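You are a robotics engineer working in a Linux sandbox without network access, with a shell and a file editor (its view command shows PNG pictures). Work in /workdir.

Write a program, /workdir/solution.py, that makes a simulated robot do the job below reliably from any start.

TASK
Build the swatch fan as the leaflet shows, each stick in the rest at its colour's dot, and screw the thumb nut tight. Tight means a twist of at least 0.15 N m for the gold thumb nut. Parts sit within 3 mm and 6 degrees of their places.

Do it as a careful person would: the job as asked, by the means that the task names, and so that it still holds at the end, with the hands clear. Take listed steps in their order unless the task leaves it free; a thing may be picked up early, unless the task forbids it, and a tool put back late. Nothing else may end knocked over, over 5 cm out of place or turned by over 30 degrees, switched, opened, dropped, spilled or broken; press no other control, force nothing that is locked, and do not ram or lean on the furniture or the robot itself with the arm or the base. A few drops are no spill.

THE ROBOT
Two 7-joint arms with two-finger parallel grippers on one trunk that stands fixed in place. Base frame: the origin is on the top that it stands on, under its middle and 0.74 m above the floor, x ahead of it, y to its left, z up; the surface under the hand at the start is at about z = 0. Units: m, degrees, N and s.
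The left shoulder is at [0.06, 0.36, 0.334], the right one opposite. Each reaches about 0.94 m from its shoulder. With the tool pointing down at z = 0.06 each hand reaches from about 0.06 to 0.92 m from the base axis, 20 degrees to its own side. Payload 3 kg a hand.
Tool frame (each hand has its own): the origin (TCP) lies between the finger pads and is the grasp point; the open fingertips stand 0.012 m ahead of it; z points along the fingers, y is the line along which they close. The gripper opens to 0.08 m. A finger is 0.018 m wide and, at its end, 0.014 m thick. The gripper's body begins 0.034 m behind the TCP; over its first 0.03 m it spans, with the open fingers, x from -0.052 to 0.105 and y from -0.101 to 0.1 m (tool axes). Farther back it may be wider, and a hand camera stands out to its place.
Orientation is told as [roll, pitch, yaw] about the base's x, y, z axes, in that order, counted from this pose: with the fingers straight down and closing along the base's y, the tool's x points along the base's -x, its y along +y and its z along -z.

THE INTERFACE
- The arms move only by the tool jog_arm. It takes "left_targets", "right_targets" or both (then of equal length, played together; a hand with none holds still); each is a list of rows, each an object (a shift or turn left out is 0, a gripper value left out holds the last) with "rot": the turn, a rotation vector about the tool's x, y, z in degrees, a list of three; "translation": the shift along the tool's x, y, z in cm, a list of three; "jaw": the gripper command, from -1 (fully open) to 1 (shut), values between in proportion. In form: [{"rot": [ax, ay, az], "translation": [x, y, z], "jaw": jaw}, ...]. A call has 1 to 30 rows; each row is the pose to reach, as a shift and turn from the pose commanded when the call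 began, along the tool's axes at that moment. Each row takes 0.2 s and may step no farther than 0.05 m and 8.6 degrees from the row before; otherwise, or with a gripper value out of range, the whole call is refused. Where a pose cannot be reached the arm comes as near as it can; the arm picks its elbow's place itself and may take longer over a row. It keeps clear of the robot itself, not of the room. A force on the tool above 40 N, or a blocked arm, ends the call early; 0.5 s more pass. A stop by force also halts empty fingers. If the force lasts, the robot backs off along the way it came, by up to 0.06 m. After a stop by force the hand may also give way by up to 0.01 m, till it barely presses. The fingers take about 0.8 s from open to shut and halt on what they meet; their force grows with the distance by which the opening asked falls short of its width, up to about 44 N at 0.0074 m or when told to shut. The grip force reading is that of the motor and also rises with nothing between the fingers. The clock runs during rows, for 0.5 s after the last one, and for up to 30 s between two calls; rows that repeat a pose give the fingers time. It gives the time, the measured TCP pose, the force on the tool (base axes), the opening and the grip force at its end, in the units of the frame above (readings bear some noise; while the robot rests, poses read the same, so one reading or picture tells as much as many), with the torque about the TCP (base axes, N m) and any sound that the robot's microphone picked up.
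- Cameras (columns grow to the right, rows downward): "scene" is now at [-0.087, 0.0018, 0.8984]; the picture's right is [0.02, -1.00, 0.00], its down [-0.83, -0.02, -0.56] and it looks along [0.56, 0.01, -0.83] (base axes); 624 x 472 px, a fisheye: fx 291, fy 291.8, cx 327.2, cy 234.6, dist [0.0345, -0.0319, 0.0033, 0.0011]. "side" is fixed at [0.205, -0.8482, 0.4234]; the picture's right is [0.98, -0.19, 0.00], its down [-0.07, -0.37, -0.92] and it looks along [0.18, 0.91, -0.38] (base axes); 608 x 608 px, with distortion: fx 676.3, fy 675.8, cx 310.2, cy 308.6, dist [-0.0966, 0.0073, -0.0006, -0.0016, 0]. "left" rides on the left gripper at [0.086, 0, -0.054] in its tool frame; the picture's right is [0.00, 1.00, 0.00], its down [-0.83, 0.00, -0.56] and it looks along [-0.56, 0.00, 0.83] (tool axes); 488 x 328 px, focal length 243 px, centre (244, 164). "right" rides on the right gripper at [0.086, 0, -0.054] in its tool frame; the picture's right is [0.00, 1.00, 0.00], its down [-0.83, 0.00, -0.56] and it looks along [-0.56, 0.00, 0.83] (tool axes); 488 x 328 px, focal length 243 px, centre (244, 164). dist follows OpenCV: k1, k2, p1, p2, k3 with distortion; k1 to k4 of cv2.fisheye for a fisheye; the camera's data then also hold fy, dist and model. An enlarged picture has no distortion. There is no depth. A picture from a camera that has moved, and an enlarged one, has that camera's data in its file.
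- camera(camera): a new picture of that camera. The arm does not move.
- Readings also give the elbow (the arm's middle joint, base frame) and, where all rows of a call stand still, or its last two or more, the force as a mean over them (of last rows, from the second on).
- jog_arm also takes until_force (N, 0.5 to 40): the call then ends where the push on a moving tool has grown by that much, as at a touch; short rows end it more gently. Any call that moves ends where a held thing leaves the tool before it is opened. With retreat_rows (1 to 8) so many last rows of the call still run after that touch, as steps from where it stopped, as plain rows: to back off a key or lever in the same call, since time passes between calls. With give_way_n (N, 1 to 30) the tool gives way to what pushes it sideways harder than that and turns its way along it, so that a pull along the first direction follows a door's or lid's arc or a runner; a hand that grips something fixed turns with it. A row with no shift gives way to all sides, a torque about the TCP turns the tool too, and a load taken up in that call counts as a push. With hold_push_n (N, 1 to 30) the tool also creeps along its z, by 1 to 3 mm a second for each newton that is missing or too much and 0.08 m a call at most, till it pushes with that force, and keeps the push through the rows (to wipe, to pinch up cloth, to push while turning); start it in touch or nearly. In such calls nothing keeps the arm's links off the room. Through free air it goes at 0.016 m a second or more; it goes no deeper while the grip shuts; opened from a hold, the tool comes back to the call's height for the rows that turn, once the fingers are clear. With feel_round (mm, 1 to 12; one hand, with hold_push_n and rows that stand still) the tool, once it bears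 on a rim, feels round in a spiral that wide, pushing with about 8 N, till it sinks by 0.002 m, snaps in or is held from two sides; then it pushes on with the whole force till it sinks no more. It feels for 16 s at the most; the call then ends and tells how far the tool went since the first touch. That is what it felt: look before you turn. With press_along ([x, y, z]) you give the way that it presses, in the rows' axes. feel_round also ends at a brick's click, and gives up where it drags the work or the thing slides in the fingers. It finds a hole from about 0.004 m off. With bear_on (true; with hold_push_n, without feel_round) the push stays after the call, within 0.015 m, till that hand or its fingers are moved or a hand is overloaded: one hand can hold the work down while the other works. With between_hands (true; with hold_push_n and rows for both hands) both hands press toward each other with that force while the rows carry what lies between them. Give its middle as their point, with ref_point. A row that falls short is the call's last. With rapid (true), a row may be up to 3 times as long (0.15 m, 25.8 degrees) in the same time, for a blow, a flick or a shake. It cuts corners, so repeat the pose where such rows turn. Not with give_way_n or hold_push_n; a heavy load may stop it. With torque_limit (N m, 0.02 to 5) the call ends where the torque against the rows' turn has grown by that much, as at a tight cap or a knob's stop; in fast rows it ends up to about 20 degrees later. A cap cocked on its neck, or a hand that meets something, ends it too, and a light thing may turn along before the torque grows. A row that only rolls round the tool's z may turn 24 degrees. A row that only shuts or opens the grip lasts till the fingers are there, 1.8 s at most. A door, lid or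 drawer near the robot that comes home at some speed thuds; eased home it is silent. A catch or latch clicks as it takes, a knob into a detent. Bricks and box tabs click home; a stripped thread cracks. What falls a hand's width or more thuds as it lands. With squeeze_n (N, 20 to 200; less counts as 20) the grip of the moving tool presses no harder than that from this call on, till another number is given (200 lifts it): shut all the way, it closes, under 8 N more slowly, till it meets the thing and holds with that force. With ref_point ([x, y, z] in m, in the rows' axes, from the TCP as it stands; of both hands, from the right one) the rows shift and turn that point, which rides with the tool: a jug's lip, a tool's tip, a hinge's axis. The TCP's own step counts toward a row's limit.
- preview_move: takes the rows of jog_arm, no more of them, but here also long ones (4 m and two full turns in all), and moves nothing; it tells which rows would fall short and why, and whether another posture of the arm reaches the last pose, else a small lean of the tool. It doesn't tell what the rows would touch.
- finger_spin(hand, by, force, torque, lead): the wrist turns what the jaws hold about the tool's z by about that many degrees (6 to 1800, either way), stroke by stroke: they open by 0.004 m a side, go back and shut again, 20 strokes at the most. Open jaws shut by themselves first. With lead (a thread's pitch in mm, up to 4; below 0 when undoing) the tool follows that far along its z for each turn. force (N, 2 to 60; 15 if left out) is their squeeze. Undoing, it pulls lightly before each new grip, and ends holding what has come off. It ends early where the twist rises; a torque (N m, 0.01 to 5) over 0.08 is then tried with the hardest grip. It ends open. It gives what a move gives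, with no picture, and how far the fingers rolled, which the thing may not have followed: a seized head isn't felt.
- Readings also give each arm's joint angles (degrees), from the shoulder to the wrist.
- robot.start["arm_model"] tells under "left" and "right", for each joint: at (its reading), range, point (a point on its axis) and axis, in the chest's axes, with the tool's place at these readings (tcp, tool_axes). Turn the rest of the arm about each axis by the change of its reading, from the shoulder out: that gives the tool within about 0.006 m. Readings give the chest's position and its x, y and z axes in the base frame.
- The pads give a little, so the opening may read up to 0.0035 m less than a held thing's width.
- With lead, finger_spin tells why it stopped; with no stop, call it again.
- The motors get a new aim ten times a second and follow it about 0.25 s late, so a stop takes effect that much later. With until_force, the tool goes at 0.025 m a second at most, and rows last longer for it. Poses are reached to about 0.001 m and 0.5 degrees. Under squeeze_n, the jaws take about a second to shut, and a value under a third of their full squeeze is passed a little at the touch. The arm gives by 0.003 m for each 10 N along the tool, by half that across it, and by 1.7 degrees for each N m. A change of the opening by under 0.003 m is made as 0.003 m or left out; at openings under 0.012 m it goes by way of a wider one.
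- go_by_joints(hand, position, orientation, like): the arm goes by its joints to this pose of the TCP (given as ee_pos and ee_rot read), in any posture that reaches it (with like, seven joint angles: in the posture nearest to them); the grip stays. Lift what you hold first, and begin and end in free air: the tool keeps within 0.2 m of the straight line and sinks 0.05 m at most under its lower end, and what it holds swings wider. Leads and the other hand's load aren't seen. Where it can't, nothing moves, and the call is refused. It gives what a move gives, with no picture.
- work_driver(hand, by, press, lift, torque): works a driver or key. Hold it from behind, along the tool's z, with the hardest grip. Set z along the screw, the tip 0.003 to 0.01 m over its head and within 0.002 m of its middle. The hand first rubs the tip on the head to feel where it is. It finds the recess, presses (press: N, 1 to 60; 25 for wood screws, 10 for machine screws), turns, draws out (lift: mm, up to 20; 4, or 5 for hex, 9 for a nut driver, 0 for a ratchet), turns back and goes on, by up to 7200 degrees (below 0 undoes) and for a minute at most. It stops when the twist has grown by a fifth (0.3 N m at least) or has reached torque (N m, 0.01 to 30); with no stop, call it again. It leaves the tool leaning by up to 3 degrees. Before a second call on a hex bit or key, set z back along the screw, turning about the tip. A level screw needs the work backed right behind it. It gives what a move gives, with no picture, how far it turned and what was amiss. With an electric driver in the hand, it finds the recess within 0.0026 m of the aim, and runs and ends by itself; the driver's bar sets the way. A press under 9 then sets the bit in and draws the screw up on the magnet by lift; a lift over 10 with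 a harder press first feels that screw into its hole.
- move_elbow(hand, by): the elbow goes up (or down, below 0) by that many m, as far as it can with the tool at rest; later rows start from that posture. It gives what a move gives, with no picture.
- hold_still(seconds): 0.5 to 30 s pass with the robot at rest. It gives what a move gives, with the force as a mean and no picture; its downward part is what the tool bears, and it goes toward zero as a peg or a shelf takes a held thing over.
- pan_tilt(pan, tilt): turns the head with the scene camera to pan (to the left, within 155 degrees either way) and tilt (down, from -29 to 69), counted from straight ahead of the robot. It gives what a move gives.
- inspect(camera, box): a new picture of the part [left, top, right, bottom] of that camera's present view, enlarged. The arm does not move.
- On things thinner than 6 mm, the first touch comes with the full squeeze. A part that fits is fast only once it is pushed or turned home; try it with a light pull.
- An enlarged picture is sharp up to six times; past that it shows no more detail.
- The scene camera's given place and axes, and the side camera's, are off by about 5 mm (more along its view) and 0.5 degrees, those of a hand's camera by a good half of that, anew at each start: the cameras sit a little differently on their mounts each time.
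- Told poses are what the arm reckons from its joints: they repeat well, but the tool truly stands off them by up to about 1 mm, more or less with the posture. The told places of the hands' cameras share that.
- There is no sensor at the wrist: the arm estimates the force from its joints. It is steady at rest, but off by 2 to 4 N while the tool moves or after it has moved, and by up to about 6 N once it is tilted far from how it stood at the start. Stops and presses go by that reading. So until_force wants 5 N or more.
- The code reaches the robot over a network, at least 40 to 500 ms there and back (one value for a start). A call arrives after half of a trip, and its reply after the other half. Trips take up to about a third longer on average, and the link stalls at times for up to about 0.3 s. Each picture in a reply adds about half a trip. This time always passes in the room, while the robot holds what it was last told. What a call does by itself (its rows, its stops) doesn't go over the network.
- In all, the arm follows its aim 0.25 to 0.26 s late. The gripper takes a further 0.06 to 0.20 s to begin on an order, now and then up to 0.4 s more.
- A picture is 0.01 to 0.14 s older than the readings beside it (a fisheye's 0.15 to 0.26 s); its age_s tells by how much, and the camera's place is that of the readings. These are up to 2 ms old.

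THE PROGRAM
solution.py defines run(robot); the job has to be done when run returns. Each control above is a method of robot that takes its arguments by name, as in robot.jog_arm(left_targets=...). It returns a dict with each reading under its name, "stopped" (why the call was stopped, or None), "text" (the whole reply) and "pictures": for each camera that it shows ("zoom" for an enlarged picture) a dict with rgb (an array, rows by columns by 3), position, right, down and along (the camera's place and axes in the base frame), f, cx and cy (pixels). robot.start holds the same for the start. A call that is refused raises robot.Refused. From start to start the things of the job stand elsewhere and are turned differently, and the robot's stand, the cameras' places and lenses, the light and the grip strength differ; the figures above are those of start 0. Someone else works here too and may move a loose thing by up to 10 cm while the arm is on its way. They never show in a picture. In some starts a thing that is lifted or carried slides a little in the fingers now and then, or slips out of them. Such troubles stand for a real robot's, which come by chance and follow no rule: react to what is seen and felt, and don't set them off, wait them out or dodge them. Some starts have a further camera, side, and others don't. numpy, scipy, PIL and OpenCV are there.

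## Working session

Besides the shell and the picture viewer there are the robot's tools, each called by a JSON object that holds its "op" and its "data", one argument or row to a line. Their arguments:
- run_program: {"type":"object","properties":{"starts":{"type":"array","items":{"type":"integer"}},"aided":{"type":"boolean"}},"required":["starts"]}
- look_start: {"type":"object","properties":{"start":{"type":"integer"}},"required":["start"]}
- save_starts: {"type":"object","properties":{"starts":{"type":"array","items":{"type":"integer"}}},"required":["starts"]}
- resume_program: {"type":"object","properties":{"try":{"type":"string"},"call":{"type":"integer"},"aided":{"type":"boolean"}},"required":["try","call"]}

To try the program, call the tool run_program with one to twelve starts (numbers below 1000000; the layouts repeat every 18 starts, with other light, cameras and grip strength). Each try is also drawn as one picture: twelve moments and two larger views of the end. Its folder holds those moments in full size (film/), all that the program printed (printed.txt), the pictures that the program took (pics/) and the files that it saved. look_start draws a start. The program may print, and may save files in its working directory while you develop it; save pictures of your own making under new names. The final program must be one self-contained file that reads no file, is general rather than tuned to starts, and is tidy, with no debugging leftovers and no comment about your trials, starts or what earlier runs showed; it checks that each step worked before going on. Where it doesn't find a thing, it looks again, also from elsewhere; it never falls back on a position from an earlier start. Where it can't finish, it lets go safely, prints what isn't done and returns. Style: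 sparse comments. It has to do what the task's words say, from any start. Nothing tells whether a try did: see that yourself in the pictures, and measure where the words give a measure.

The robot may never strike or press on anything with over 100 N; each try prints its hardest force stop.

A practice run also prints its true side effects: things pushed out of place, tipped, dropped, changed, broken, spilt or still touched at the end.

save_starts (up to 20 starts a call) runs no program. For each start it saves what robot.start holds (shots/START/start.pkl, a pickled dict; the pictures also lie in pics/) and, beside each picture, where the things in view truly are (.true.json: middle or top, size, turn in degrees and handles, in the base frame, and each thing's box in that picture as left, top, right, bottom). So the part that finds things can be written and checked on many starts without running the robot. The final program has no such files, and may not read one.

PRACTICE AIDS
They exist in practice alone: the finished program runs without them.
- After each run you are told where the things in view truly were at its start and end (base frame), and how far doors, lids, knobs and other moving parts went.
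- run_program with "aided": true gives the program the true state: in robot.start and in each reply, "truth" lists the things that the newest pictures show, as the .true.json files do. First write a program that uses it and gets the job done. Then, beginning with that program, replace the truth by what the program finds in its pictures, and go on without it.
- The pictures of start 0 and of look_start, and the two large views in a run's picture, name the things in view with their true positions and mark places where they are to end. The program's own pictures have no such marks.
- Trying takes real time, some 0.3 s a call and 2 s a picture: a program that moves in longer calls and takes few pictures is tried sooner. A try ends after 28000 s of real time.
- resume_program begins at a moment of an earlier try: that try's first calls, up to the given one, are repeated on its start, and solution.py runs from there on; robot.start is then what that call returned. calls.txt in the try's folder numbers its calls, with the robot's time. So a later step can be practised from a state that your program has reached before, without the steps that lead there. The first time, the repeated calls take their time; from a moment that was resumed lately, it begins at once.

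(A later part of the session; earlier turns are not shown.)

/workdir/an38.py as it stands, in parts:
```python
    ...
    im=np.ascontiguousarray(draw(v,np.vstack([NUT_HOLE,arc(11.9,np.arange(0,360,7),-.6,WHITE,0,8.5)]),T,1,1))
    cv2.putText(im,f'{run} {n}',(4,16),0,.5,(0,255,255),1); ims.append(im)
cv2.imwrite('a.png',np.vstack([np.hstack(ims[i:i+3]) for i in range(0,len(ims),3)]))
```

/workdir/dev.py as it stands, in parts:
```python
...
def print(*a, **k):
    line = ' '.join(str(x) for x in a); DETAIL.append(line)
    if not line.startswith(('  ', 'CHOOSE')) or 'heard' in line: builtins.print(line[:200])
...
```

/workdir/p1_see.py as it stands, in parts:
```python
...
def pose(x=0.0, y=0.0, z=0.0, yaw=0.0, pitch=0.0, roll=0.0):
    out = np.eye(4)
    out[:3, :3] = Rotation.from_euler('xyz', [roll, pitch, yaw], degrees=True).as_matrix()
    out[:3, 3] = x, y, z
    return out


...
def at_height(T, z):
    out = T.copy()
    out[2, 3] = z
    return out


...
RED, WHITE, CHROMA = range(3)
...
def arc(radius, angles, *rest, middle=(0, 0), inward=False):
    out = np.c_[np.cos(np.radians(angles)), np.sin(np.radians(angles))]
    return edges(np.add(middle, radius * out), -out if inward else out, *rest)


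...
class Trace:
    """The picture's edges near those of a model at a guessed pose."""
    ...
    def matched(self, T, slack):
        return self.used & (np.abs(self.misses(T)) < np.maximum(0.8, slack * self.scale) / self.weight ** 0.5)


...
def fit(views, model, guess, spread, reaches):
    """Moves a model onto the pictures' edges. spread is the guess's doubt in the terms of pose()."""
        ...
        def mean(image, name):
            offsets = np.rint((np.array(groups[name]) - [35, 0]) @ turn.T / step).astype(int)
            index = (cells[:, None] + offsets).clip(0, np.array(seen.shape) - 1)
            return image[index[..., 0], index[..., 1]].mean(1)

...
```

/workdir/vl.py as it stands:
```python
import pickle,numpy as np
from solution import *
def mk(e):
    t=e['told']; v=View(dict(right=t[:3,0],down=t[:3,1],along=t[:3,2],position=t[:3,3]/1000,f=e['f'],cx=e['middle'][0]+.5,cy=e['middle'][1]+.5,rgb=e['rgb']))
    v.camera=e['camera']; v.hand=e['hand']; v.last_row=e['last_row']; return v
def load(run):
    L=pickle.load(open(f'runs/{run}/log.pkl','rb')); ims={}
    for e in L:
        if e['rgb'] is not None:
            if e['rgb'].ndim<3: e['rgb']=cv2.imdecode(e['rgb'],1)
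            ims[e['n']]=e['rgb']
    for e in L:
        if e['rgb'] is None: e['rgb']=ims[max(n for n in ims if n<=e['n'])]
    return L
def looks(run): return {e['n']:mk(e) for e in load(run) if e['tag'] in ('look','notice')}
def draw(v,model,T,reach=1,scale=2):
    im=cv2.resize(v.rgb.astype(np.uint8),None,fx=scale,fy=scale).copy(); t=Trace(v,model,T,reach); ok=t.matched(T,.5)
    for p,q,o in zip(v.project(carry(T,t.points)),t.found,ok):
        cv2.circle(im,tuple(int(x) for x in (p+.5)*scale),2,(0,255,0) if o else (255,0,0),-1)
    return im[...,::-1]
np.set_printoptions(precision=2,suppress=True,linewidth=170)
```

View /workdir/a.png

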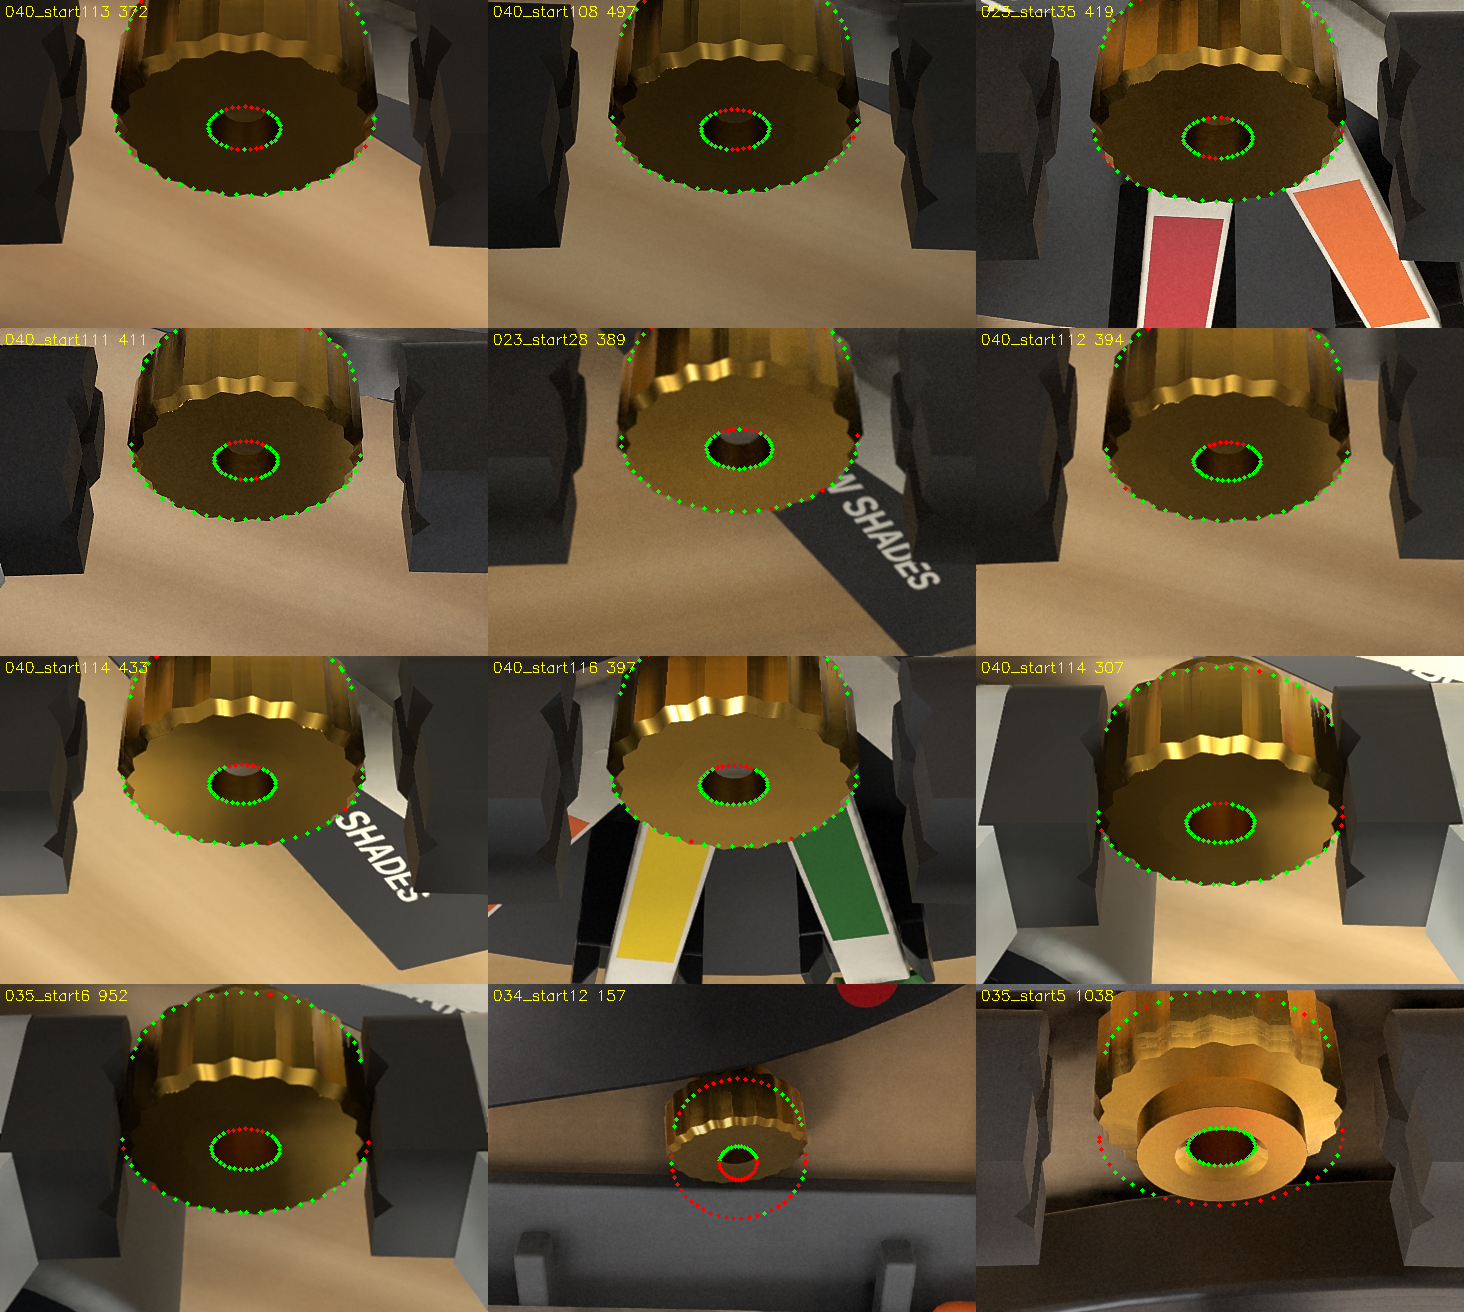

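```bash
cd /workdir && cat > an39.py <<'E'
from vl import *
import sys
D=pickle.load(open('nutviews.pkl','rb'))
HOLE=arc(3.3,np.arange(0,360,10),0,3,-1,inward=True)
RIMS=[arc(11.9,np.arange(0,360,7),-.6,p,0,9) for p in (CHROMA,WHITE)]
rng=np.random.default_rng(0)
rows=[]
for run,n,kind,T0,e in D:
    e=dict(e); e['rgb']=cv2.imdecode(e['rgb'],1); v=mk(e)
    v.planes=np.vstack([v.planes,v.rgb[None,...,1]])
    if kind=='lying': gs,spread,reach=[T0@pose(*rng.normal(0,1,2),0)],(6,6,9,0,0,0),(4,2)
    elif 'held' in kind: gs,spread,reach=[T0@pose(rng.normal(0,1),0,0)],(3,.5,1,0,0,0),(4,2)
    elif kind=='post': gs,spread,reach=[T0],(.6,.6,2,0,0,0),(3,2)
    else: gs,spread,reach=[at_height(T0,z) for z in (62,65,59,71)],(.6,.6,2,0,0,0),(3,2)
    res=[]
    for g in gs:
      for model in RIMS:
        T=fit([v],np.vstack([HOLE,model]),g,spread,reach)[0]
        T,hole=fit([v],HOLE,T,spread,(1,.6))
        rim=Trace(v,model,T,1.5)
        res.append((hole.matched(T,.3).mean(),rim.matched(T,.9).sum()/max(rim.in_view.sum(),len(model)/2),np.linalg.norm((T-T0)[:3,3]),rim.matched(T,.6).sum()/max(rim.in_view.sum(),len(model)/2)))
    if run=='035_start5' and n>1000 and kind=='lying' or run=='034_start9' and n>40: kind='over'
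    rows.append((run,n,kind,np.array(res)))
pickle.dump(rows,open('e.pkl','wb'))
E
time python3 an39.py
cat > an40.py <<'E'
import pickle,numpy as np
np.set_printoptions(precision=2,suppress=True,linewidth=170)
rows=pickle.load(open('e.pkl','rb'))
for kind in ('lying','held','noheld','post','nopost','over'):
    R=[(r[0],r[1],r[3][(r[3][:,0]+r[3][:,1]).argmax()]) for r in rows if r[2]==kind]
    R.sort(key=lambda r:r[2][0]+r[2][1])
    print(kind,len(R),np.percentile([r[2][0]+r[2][1] for r in R],[0,2,10,50,100]))
    for r in (R if kind=='nopost' else R[:8]): print('    ',*r) if kind!='nopost' else print(f'{r[0][2:3]}/{r[0][9:]}:{r[1]} {r[2][0]:.2f}+{r[2][1]:.2f}',end=' | ')
    print()
E
python3 an40.py
```

```text
lying 276 [0.82 1.69 1.85 2.   2.  ]
     034_start12 199 [0.39 0.43 3.39 0.38]
     034_start12 176 [ 0.39  0.58 12.37  0.37]
     034_start12 157 [0.31 0.77 1.85 0.69]
     034_start12 197 [0.53 0.56 1.98 0.4 ]
     034_start12 195 [0.72 0.67 3.29 0.42]
     034_start3 59 [1.   0.69 0.18 0.63]
     034_start8 177 [1.   0.69 0.63 0.67]
     034_start2 103 [1.   0.73 0.42 0.69]

held 89 [1.87 1.91 1.93 1.98 2.  ]
     035_start6 948 [0.89 0.98 0.37 0.96]
     040_start114 307 [0.92 0.98 0.19 0.92]
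     023_start7 305 [1.   0.91 0.05 0.85]
     035_start6 1200 [0.94 0.98 0.04 0.96]
     035_start6 1250 [0.94 0.98 0.25 0.96]
     040_start109 305 [1.   0.93 0.01 0.81]
     023_start26 299 [1.   0.93 0.03 0.8 ]
     023_start26 302 [1.   0.93 0.01 0.8 ]

noheld 12 [0.27 0.6  1.79 1.84 1.93]
     040_start108 281 [0.   0.27 5.03 0.27]
     035_start6 952 [0.81 0.98 0.32 0.96]
     035_start6 1204 [0.81 0.98 0.31 0.94]
     035_start6 1083 [0.89 0.94 0.79 0.92]
     035_start6 1037 [0.83 1.   0.62 0.94]
     035_start6 1289 [0.86 0.98 1.45 0.94]
     035_start6 1254 [0.86 0.98 0.91 0.94]
     035_start6 998 [0.86 1.   0.8  0.94]

post 242 [1.67 1.75 1.81 1.98 2.  ]
     040_start113 372 [0.67 1.   0.39 0.94]
     040_start113 438 [0.67 1.   0.93 0.97]
     040_start108 497 [0.69 1.   0.54 1.  ]
     023_start35 419 [0.72 1.   0.89 0.97]
     023_start35 425 [0.75 1.   0.87 0.97]
     040_start108 480 [0.75 1.   0.83 0.97]
     040_start108 486 [0.75 1.   0.69 1.  ]
     040_start111 411 [0.75 1.   0.66 1.  ]

nopost 69 [0.3  0.31 0.36 0.64 2.  ]
5/15:833 0.11+0.19 | 5/7:914 0.14+0.17 | 5/15:871 0.08+0.23 | 5/7:1602 0.14+0.19 | 0/108:291 0.17+0.17 | 5/15:795 0.11+0.23 | 5/15:708 0.17+0.19 | 5/15:757 0.17+0.19 | 5/15:947 0.11+0.25 | 5/5:1117 0.11+0.25 | 5/7:1258 0.14+0.23 | 5/5:1164 0.08+0.31 | 5/15:909 0.19+0.23 | 5/5:1278 0.14+0.29 | 5/6:1311 0.22+0.25 | 5/7:1429 0.25+0.25 | 5/7:743 0.28+0.23 | 5/6:894 0.25+0.27 | 5/6:1059 0.19+0.33 | 5/6:1140 0.28+0.25 | 5/6:974 0.28+0.27 | 5/15:776 0.14+0.42 | 5/5:1070 0.31+0.27 | 0/108:373 0.31+0.27 | 5/15:928 0.19+0.38 | 5/7:1085 0.28+0.31 | 5/6:829 0.28+0.33 | 5/6:860 0.28+0.33 | 5/6:1099 0.28+0.33 | 5/5:1335 0.39+0.22 | 5/6:1226 0.22+0.38 | 5/6:1180 0.28+0.35 | 5/15:890 0.17+0.46 | 5/6:1014 0.28+0.37 | 5/6:1270 0.28+0.37 | 5/6:1352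 0.28+0.37 | 5/6:783 0.28+0.38 | 5/6:929 0.28+0.38 | 5/5:1223 0.42+0.25 | 0/108:333 0.31+0.46 | 5/15:852 0.44+0.37 | 5/15:738 0.47+0.35 | 5/15:814 0.50+0.37 | 5/7:1685 0.25+0.62 | 5/5:974 0.28+0.63 | 5/7:996 0.28+0.63 | 5/7:1169 0.28+0.67 | 5/5:1259 0.33+0.63 | 5/7:1512 0.42+0.58 | 5/5:1198 0.36+0.63 | 5/5:929 0.25+0.75 | 5/7:654 0.25+0.75 | 5/7:1340 0.25+0.75 | 5/5:1093 0.33+0.69 | 5/5:1140 0.33+0.69 | 5/5:1309 0.36+0.67 | 5/7:825 0.44+0.63 | 5/5:1028 0.36+0.73 | 5/5:1000 0.33+0.81 | 5/5:1046 0.33+0.81 | 0/113:378 0.61+1.00 | 0/113:393 0.61+1.00 | 0/113:408 0.64+1.00 | 0/113:423 0.64+1.00 | 0/113:449 0.67+1.00 | 3/35:431 0.69+1.00 | 0/111:307 1.00+0.98 | 0/112:312 1.00+0.98 | 3/35:343 1.00+1.00 | 
over 48 [0.6  0.69 0.85 1.47 1.71]
     034_start9 59 [0.25 0.35 4.11 0.21]
     034_start9 134 [0.33 0.37 3.6  0.17]
     034_start9 68 [0.33 0.38 8.02 0.25]
     034_start9 132 [ 0.33  0.38 11.43  0.35]
     034_start9 114 [0.53 0.29 7.83 0.25]
     034_start9 57 [ 0.39  0.48 18.19  0.35]
     034_start9 89 [ 0.56  0.33 11.55  0.31]
     034_start9 64 [0.58 0.37 1.57 0.23]

real	0m48.421s
user	0m47.688s
sys	0m0.125s
```

```bash
cd /workdir; ls runs/035_start7 runs/035_start7/film; for r in 035_start7 034_start13 034_start2 034_start3 034_start12 035_start15; do echo == $r; sed -n "$(grep -n 'TEST DROP nut' runs/$r/detail.txt | tail -1 | cut -d: -f1),\$p" runs/$r/detail.txt | grep -v "notice\|strokes\|twist\|CHOOSE\|  stand\|on post" | cut -c1-130 | head -8; done
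```

```text
runs/035_start7:
calls.txt
detail.txt
film
film.png
log.pkl
pics
printed.txt
solution.py

runs/035_start7/film:
00_0s.png
01_76s.png
02_166s.png
03_328s.png
04_631s.png
05_868s.png
06_1189s.png
07_1623s.png
08_2213s.png
09_2586s.png
10_3019s.png
11_3459s.png
== 035_start7
TEST DROP nut call 644 0.46 [327. -68. 115. 111.]
nut: let go for the test
  # 677 go_by_joints REFUSED it found no way there; nothing moved
  # SHORT 678 right [340.   237.21 306.33   0.56  -0.33  -0.16] [340.12 295.44 279.9    0.4   -0.4   -0.2 ] [65.6 32.4  1.9 80.  -
  # 693 go_by_joints REFUSED it found no way there; nothing moved
  # SHORT 694 left [ 340.   -239.43  307.05   -0.69   -0.35    0.22] [ 340.32 -300.37  279.7    -0.5     0.      0.  ] [65.2 33.2 
  # 712 go_by_joints REFUSED it found no way there; nothing moved
  # SHORT 713 right [340.   238.17 306.49  90.57   0.22  -0.44] [339.52 295.84 279.9  117.     0.    -0.4 ] [ 66.   32.2   1.2  80
== 034_start13
TEST DROP nut call 80 0.55 [ 324. -213.  114.   50.]
  # 106 go_by_joints REFUSED it found no way there; nothing moved
  # SHORT 107 right [340.   237.93 306.51   0.66  -0.51  -0.2 ] [340.  295.8 280.    0.4  -0.2   0. ] [64.9 32.3  2.6 80.2 -1.7 67
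  # 140 go_by_joints REFUSED it found no way there; nothing moved
  # SHORT 141 right [340.   238.61 306.38  91.36   0.52  -0.95] [340.  294.9 280.  117.6   0.5  -0.6] [ 65.5  32.    2.   80.6  -2
trouble: the nut was not found
  # 156 go_by_joints REFUSED it found no way there; nothing moved
  # SHORT 157 left [ 340.   -240.32  307.89  -90.93    0.36    0.6 ] [ 339.99 -300.64  280.5  -119.      0.4     0.4 ] [ 65.9  33.
== 034_start2
TEST DROP nut call 84 0.86 [277. -69. 115. 128.]
   nut 101 [277.68 -68.56  25.86] in hand [  0.88   8.57 -88.91]
   nut 103 [277.82 -67.91  26.88] in hand [ -0.61   0.17 -24.08]
  # 104 jog_arm left 198.6 [0.2786, -0.0693, 0.0452] [0.1, 0.0, -120.0]  F [0.0, 1.1, 0.6] 0.0359 0.0 stopped in row 6 (left hand)
   nut 105 [277.83 -67.6   27.3 ] in hand [ -1.36  -0.46 -17.94]
trouble: the fingers did not get round the nut
   nut 111 [278.64 -67.59  26.25] in hand [  1.02  -1.01 -88.68]
   nut 113 [277.83 -68.14  27.87] in hand [ -1.24  -0.35 -24.34]
== 034_start3
TEST DROP nut call 42 0.88 [ 261. -102.  116.   76.]
   nut 59 [262.52 -89.85  24.66] in hand [ 10.62  -4.4  -90.67]
   nut 61 [263.55 -88.4   27.36] in hand [ -1.69   0.27 -23.09]
   nut 63 [263.67 -88.44  27.73] in hand [ 0.    0.21 -0.4 ]
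  # 65 jog_arm left 112.5 [0.2631, -0.0873, 0.0682] [-0.2, 0.0, -120.1]  F [0.2, 1.6, 0.0] 0.0 25.1 stopped in row 8 (left hand): 
trouble: the left hand did not get to its goal
   nut 82 [263.9  -88.24  26.31] in hand [  2.69 -10.82 -88.28]
   nut 84 [263.76 -87.86  26.97] in hand [  0.32  -0.16 -25.67]
== 034_start12
TEST DROP nut call 302 0.57 [ 263. -161.  115.   32.]
trouble: the nut is not where it was
trouble: the nut is not where it was
trouble: the nut is not where it was
trouble: the nut is not where it was
trouble: the nut is not where it was
END t None calls 415
== 035_start15
TEST DROP nut call 697 0.31 [ 219. -246.  114.   57.]
nut: let go for the test
  # 723 go_by_joints REFUSED it found no way there; nothing moved
  # SHORT 724 left [  86. -244.  115.  -60.    0.    0.] [ 153.43 -203.41  158.6   -48.     -0.6     1.4 ] [ 63.4  18.7  17.7 122.
nut: the left arm did not get to its goal
  # 748 go_by_joints REFUSED it found no way there; nothing moved
  # SHORT 749 left [  86. -244.  115.  -60.    0.    0.] [ 153.53 -203.31  159.1   -48.3    -0.4     1.5 ] [ 65.6  18.5  15.5 122.
nut: the left arm did not get to its goal
```

```bash
cd /workdir && python3 - <<'E'
from vl import *
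ims=[]
for run,lo,hi in (('035_start7',660,760),('034_start13',90,150),('034_start12',310,345)):
    V=looks(run)
    ns=[n for n in V if lo<n<hi and V[n].f<300]
    print(run,ns)
    for n in ns[:4]:
        im=cv2.resize(V[n].rgb.astype(np.uint8)[...,::-1],(400,269)).copy(); cv2.putText(im,f'{run} {n}',(4,16),0,.5,(0,255,255),1); ims.append(im)
while len(ims)%4: ims.append(ims[0]*0)
cv2.imwrite('a.png',np.vstack([np.hstack(ims[i:i+4]) for i in range(0,len(ims),4)]))
E
```

```text
035_start7 [668, 671, 675, 687, 691, 703, 706, 710, 722, 726, 739, 757]
034_start13 [97, 100, 104, 116, 120, 125, 134, 138]
034_start12 [318, 327, 340]
```

View /workdir/a.png

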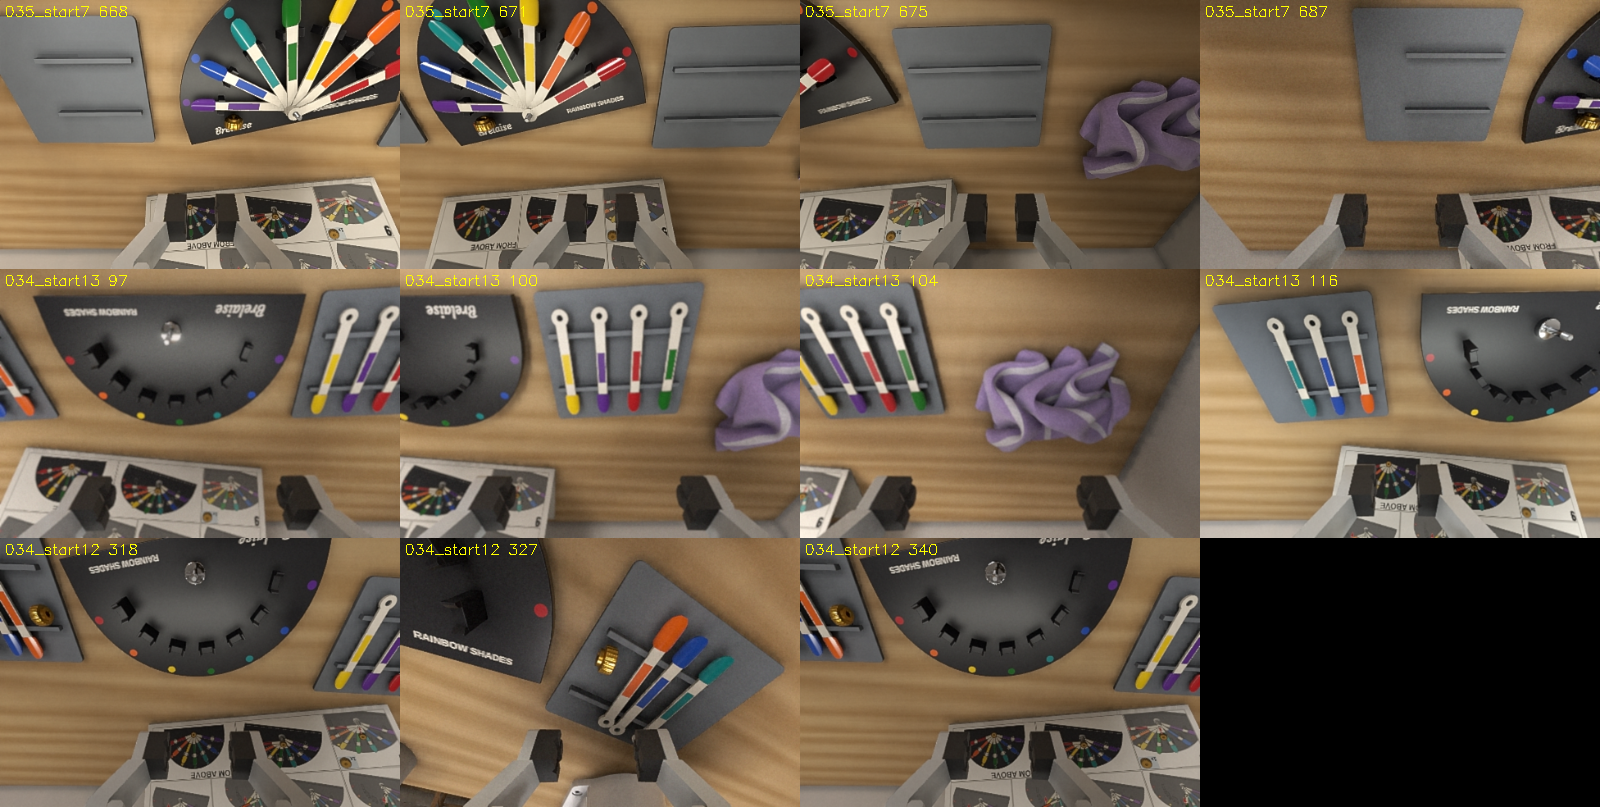

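```bash
cd /workdir && cat > an41.py <<'E'
from vl import *
D={(o[0],o[1]):o for o in pickle.load(open('nutviews.pkl','rb'))}
def view(k):
    run,n,kind,T,e=D[k]; e=dict(e); e['rgb']=cv2.imdecode(e['rgb'],1); v=mk(e)
    v.planes=np.vstack([v.planes,v.rgb[None,...,1]]); return v,T
ims=[]
for a,b in ((1034,1036),(1052,1054),(1081,1083),(1205,1207),(1235,1237),(1316,1318)):
    if ('035_start5',a) not in D: print('no',a); continue
    (v1,_),(v2,T)=view(('035_start5',a)),view(('035_start5',b))
    best=[]
    for R in (7.6,7.8,8,8.2,8.4,8.6):
        M=arc(R,np.arange(0,360,7),0,3,0)
        T2,t=fit([v1,v2],M,T@pose(0,0,1),(2,2,2,0,0,0),(2,1,.6))
        best.append((t.matched(T2,.2).mean(),R,T2))
    print(b,[(round(s,2),R) for s,R,_ in best],max(best,key=lambda x:x[0])[2][:3,3])
    T2=max(best,key=lambda x:x[0])[2]
    ims.append(draw(v2,np.vstack([arc(8,np.arange(0,360,7),0,3,0),arc(4.3,np.arange(0,360,10),0,3,0),arc(11.9,np.arange(0,360,7),-4.6,WHITE,0,9)]),T2,1,1))
while len(ims)%3: ims.append(ims[0]*0)
cv2.imwrite('a.png',np.vstack([np.hstack(ims[i:i+3]) for i in range(0,len(ims),3)]))
E
python3 an41.py
```

```text
1036 [(np.float64(0.88), 7.6), (np.float64(0.96), 7.8), (np.float64(0.94), 8), (np.float64(0.62), 8.2), (np.float64(0.37), 8.4), (np.float64(0.42), 8.6)] [297.4  -50.46  16.86]
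1054 [(np.float64(0.88), 7.6), (np.float64(0.98), 7.8), (np.float64(0.96), 8), (np.float64(0.67), 8.2), (np.float64(0.44), 8.4), (np.float64(0.33), 8.6)] [296.92 -50.03  16.43]
1083 [(np.float64(0.96), 7.6), (np.float64(0.96), 7.8), (np.float64(0.52), 8), (np.float64(0.5), 8.2), (np.float64(0.38), 8.4), (np.float64(0.4), 8.6)] [298.03 -50.78  17.32]
1207 [(np.float64(0.31), 7.6), (np.float64(0.62), 7.8), (np.float64(0.69), 8), (np.float64(0.6), 8.2), (np.float64(0.42), 8.4), (np.float64(0.33), 8.6)] [296.54 -91.29  22.03]
1237 [(np.float64(0.44), 7.6), (np.float64(0.54), 7.8), (np.float64(0.96), 8), (np.float64(0.63), 8.2), (np.float64(0.56), 8.4), (np.float64(0.38), 8.6)] [295.92 -91.3   21.41]
1318 [(np.float64(0.37), 7.6), (np.float64(0.44), 7.8), (np.float64(0.79), 8), (np.float64(0.46), 8.2), (np.float64(0.35), 8.4), (np.float64(0.33), 8.6)] [294.58 -90.04  22.  ]
```

View /workdir/a.png

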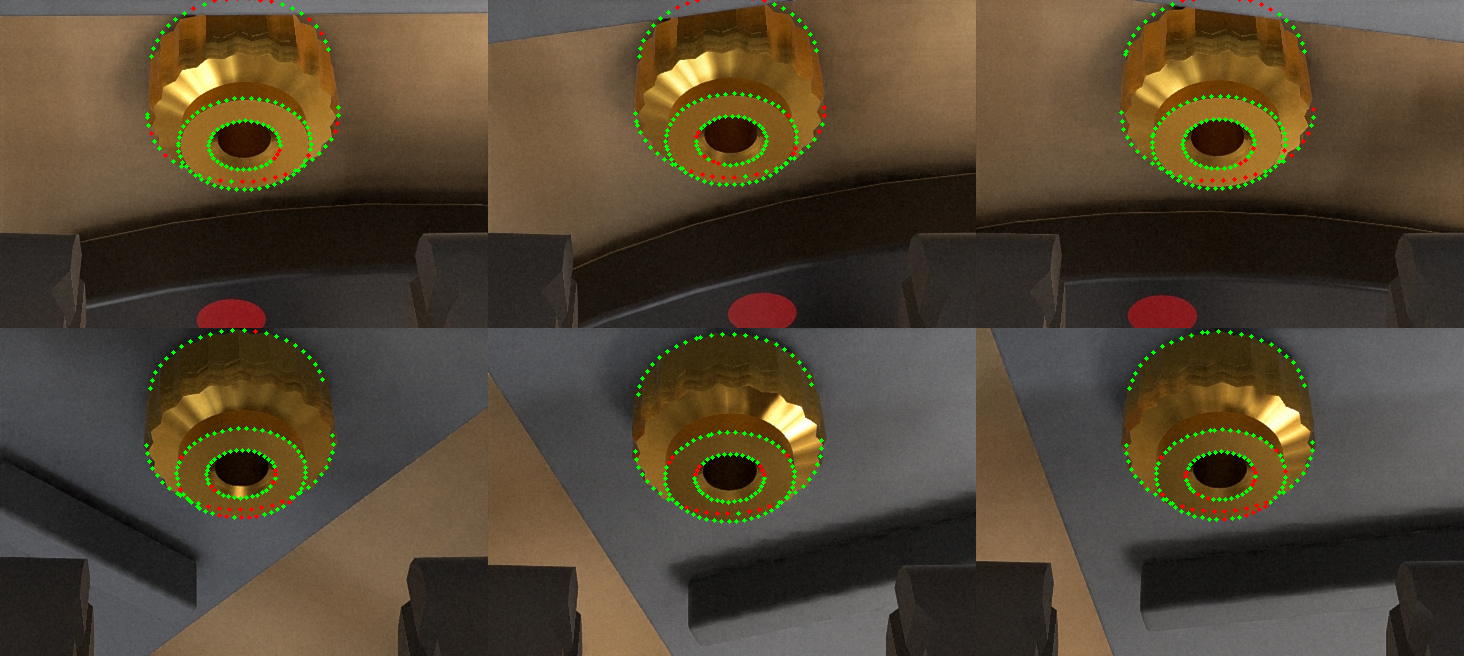

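```bash
cd /workdir && cat > an42.py <<'E'
from vl import *
D=pickle.load(open('nutviews.pkl','rb'))
BOSS=np.vstack([arc(r,np.arange(0,360,10),0,3,0) for r in (4.3,8)])
RIM_=arc(11.9,np.arange(0,360,7),-4.6,WHITE,0,9)
HOLE=arc(3.3,np.arange(0,360,10),-1,3,-1,inward=True)
rows=[]
for run,n,kind,T0,e in D:
    if kind!='lying': continue
    e=dict(e); e['rgb']=cv2.imdecode(e['rgb'],1); v=mk(e)
    v.planes=np.vstack([v.planes,v.rgb[None,...,1]])
    over=run=='035_start5' and n>1000 or run=='034_start9' and n>40
    spread=(6,6,9,0,0,0)
    T=fit([v],np.vstack([BOSS,RIM_]),T0,spread,(4,2))[0]
    T,t=fit([v],BOSS,T,spread,(1,.6))
    m=t.matched(T,.3); rim=Trace(v,RIM_,T,1.5)
    rows.append((over,run,n,m[:36].mean(),m[36:].mean(),rim.matched(T,.9).sum()/max(rim.in_view.sum(),26),T[:3,3]-T0[:3,3],T[2,3]))
for r in rows:
    if r[0]: print(r[1],r[2],np.array(r[3:6]),r[6],round(r[7],1))
print('upright')
for r in sorted([r for r in rows if not r[0]],key=lambda r:-(r[3]+r[4])/2-r[5])[:10]: print(r[1],r[2],np.array(r[3:6]),r[6])
print()
for r in sorted([r for r in rows if not r[0]],key=lambda r:-r[4])[:8]: print(r[1],r[2],np.array(r[3:6]),r[6])
E
python3 an42.py
```

```text
034_start9 57 [0.67 0.11 0.46] [ -5.5    5.02 -12.51] 4.7
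034_start9 59 [0.31 0.25 0.25] [ -9.96   7.24 -11.18] 6.2
034_start9 64 [0.61 0.36 0.5 ] [ -4.01   5.42 -11.09] 9.4
034_start9 66 [0.47 0.22 0.58] [-3.86  8.47 -9.16] 8.2
034_start9 68 [0.42 0.28 0.38] [-6.37  9.96 -8.04] 10.9
034_start9 89 [0.64 0.33 0.35] [ -6.85  10.28 -20.75] -2.2
034_start9 91 [0.28 0.22 0.46] [ -8.59  16.35 -16.67] 0.7
034_start9 114 [0.61 0.25 0.33] [ -7.37  11.17 -22.5 ] -2.2
034_start9 132 [0.53 0.08 0.4 ] [-13.35   9.66 -27.47] -10.6
034_start9 134 [0.22 0.25 0.46] [ 0.06  2.59 -1.37] 15.8
035_start5 1018 [0.83 0.89 1.  ] [-1.24  5.03 -7.14] 14.6
035_start5 1020 [0.97 1.   0.82] [-0.27  0.9   0.19] 14.1
035_start5 1034 [0.89 0.89 1.  ] [-0.32  5.27 -7.65] 14.2
035_start5 1036 [0.97 0.97 0.78] [-0.11  0.78  0.32] 14.2
035_start5 1038 [0.83 1.   0.82] [ 0.15 -2.89  2.62] 14.3
035_start5 1052 [1.   0.97 0.98] [ 0.69  5.81 -9.03] 14.2
035_start5 1054 [0.81 1.   0.83] [0.05 0.75 0.36] 13.8
035_start5 1056 [0.97 0.97 0.85] [-0.26 -2.07  2.29] 14.1
035_start5 1081 [0.94 0.81 1.  ] [-1.33  5.25 -8.15] 14.1
035_start5 1083 [0.97 1.   0.84] [-0.1   0.7   0.42] 14.2
035_start5 1085 [0.94 0.97 0.84] [ 0.72 -3.08  2.8 ] 14.2
035_start5 1099 [1.   0.97 0.98] [ 0.71  5.89 -9.17] 14.0
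035_start5 1101 [0.81 0.97 0.89] [0.09 0.86 0.26] 13.7
035_start5 1103 [0.94 0.97 0.85] [-0.24 -1.82  2.14] 14.0
035_start5 1128 [0.83 0.94 0.98] [-0.32  4.97 -7.35] 14.5
035_start5 1130 [0.89 1.   0.86] [-0.08  0.49  0.59] 14.5
035_start5 1132 [0.94 1.   0.86] [ 0.12 -2.23  2.27] 14.3
035_start5 1146 [0.86 0.81 1.  ] [-1.22  4.91 -7.53] 14.9
035_start5 1148 [1.   1.   0.84] [0.   0.   1.08] 14.1
035_start5 1150 [0.97 0.97 0.84] [ 0.72 -3.09  2.78] 14.2
035_start5 1175 [0.83 0.83 0.98] [-0.36  5.37 -8.2 ] 14.3
035_start5 1177 [0.92 0.94 0.89] [ 0.   -0.68  1.68] 14.1
035_start5 1179 [0.89 1.   0.82] [ 0.14 -2.25  2.28] 14.3
035_start5 1205 [1.   1.   0.83] [ 3.86  3.5  -7.2 ] 22.3
035_start5 1207 [0.94 0.75 0.87] [0.66 0.61 0.21] 21.8
035_start5 1209 [0.89 0.97 0.84] [-1.96 -1.9   2.54] 22.2
035_start5 1235 [1.   0.97 1.  ] [-4.69  1.25 -6.5 ] 22.4
035_start5 1237 [0.83 0.94 0.88] [-0.28  0.07  0.8 ] 21.9
035_start5 1239 [0.97 0.94 0.84] [ 1.97 -0.6   2.17] 22.2
035_start5 1296 [1. 1. 1.] [ 4.83 -1.46 -6.91] 22.3
035_start5 1298 [1.   0.94 0.88] [ 0.75 -0.23  0.34] 22.2
035_start5 1300 [1.   0.97 0.89] [-3.13  0.93  2.83] 22.2
035_start5 1316 [1.   1.   0.98] [-4.93  0.6  -6.62] 22.3
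035_start5 1318 [0.83 0.89 0.87] [-0.33  0.08  0.76] 22.4
035_start5 1320 [0.97 0.97 0.86] [ 2.12 -0.23  2.22] 22.1
035_start5 1347 [1.   1.   0.81] [-4.92 -0.31 -6.92] 22.3
035_start5 1349 [1.   1.   0.86] [-1.18 -0.04  0.01] 22.2
035_start5 1351 [0.97 0.97 0.81] [3.55 0.2  3.  ] 22.2
upright
035_start5 950 [0.44 0.5  0.9 ] [ 2.72  5.85 12.53]
023_start28 279 [0.36 0.44 0.83] [1.65 0.15 4.54]
035_start5 981 [0.19 0.28 0.98] [ 3.81 -1.91 10.77]
040_start112 282 [0.19 0.36 0.92] [-2.47  4.7   7.58]
023_start28 277 [0.22 0.33 0.9 ] [ 5.1  -0.29 12.52]
035_start7 635 [0.25 0.39 0.85] [ 3.42 -6.05 13.75]
023_start7 292 [0.25 0.39 0.83] [-6.76  0.09 15.12]
040_start109 285 [0.28 0.19 0.9 ] [-0.22  0.16  1.78]
034_start3 105 [0.14 0.25 0.94] [1.47 0.05 7.01]
035_start5 952 [0.44 0.39 0.7 ] [ 5.54 10.47 11.89]

040_start114 292 [1.   0.61 0.27] [-27.5   -0.56 -16.99]
035_start5 950 [0.44 0.5  0.9 ] [ 2.72  5.85 12.53]
023_start35 309 [1.   0.47 0.23] [-27.28   0.15 -17.43]
040_start108 313 [1.   0.47 0.13] [-27.45   0.31 -17.51]
023_start28 279 [0.36 0.44 0.83] [1.65 0.15 4.54]
034_start8 239 [1.   0.44 0.37] [ 13.79  23.83 -17.73]
035_start5 985 [0.36 0.44 0.55] [ 8.27 -6.06  5.49]
035_start7 639 [0.28 0.44 0.76] [  8.53 -12.13   8.24]
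```

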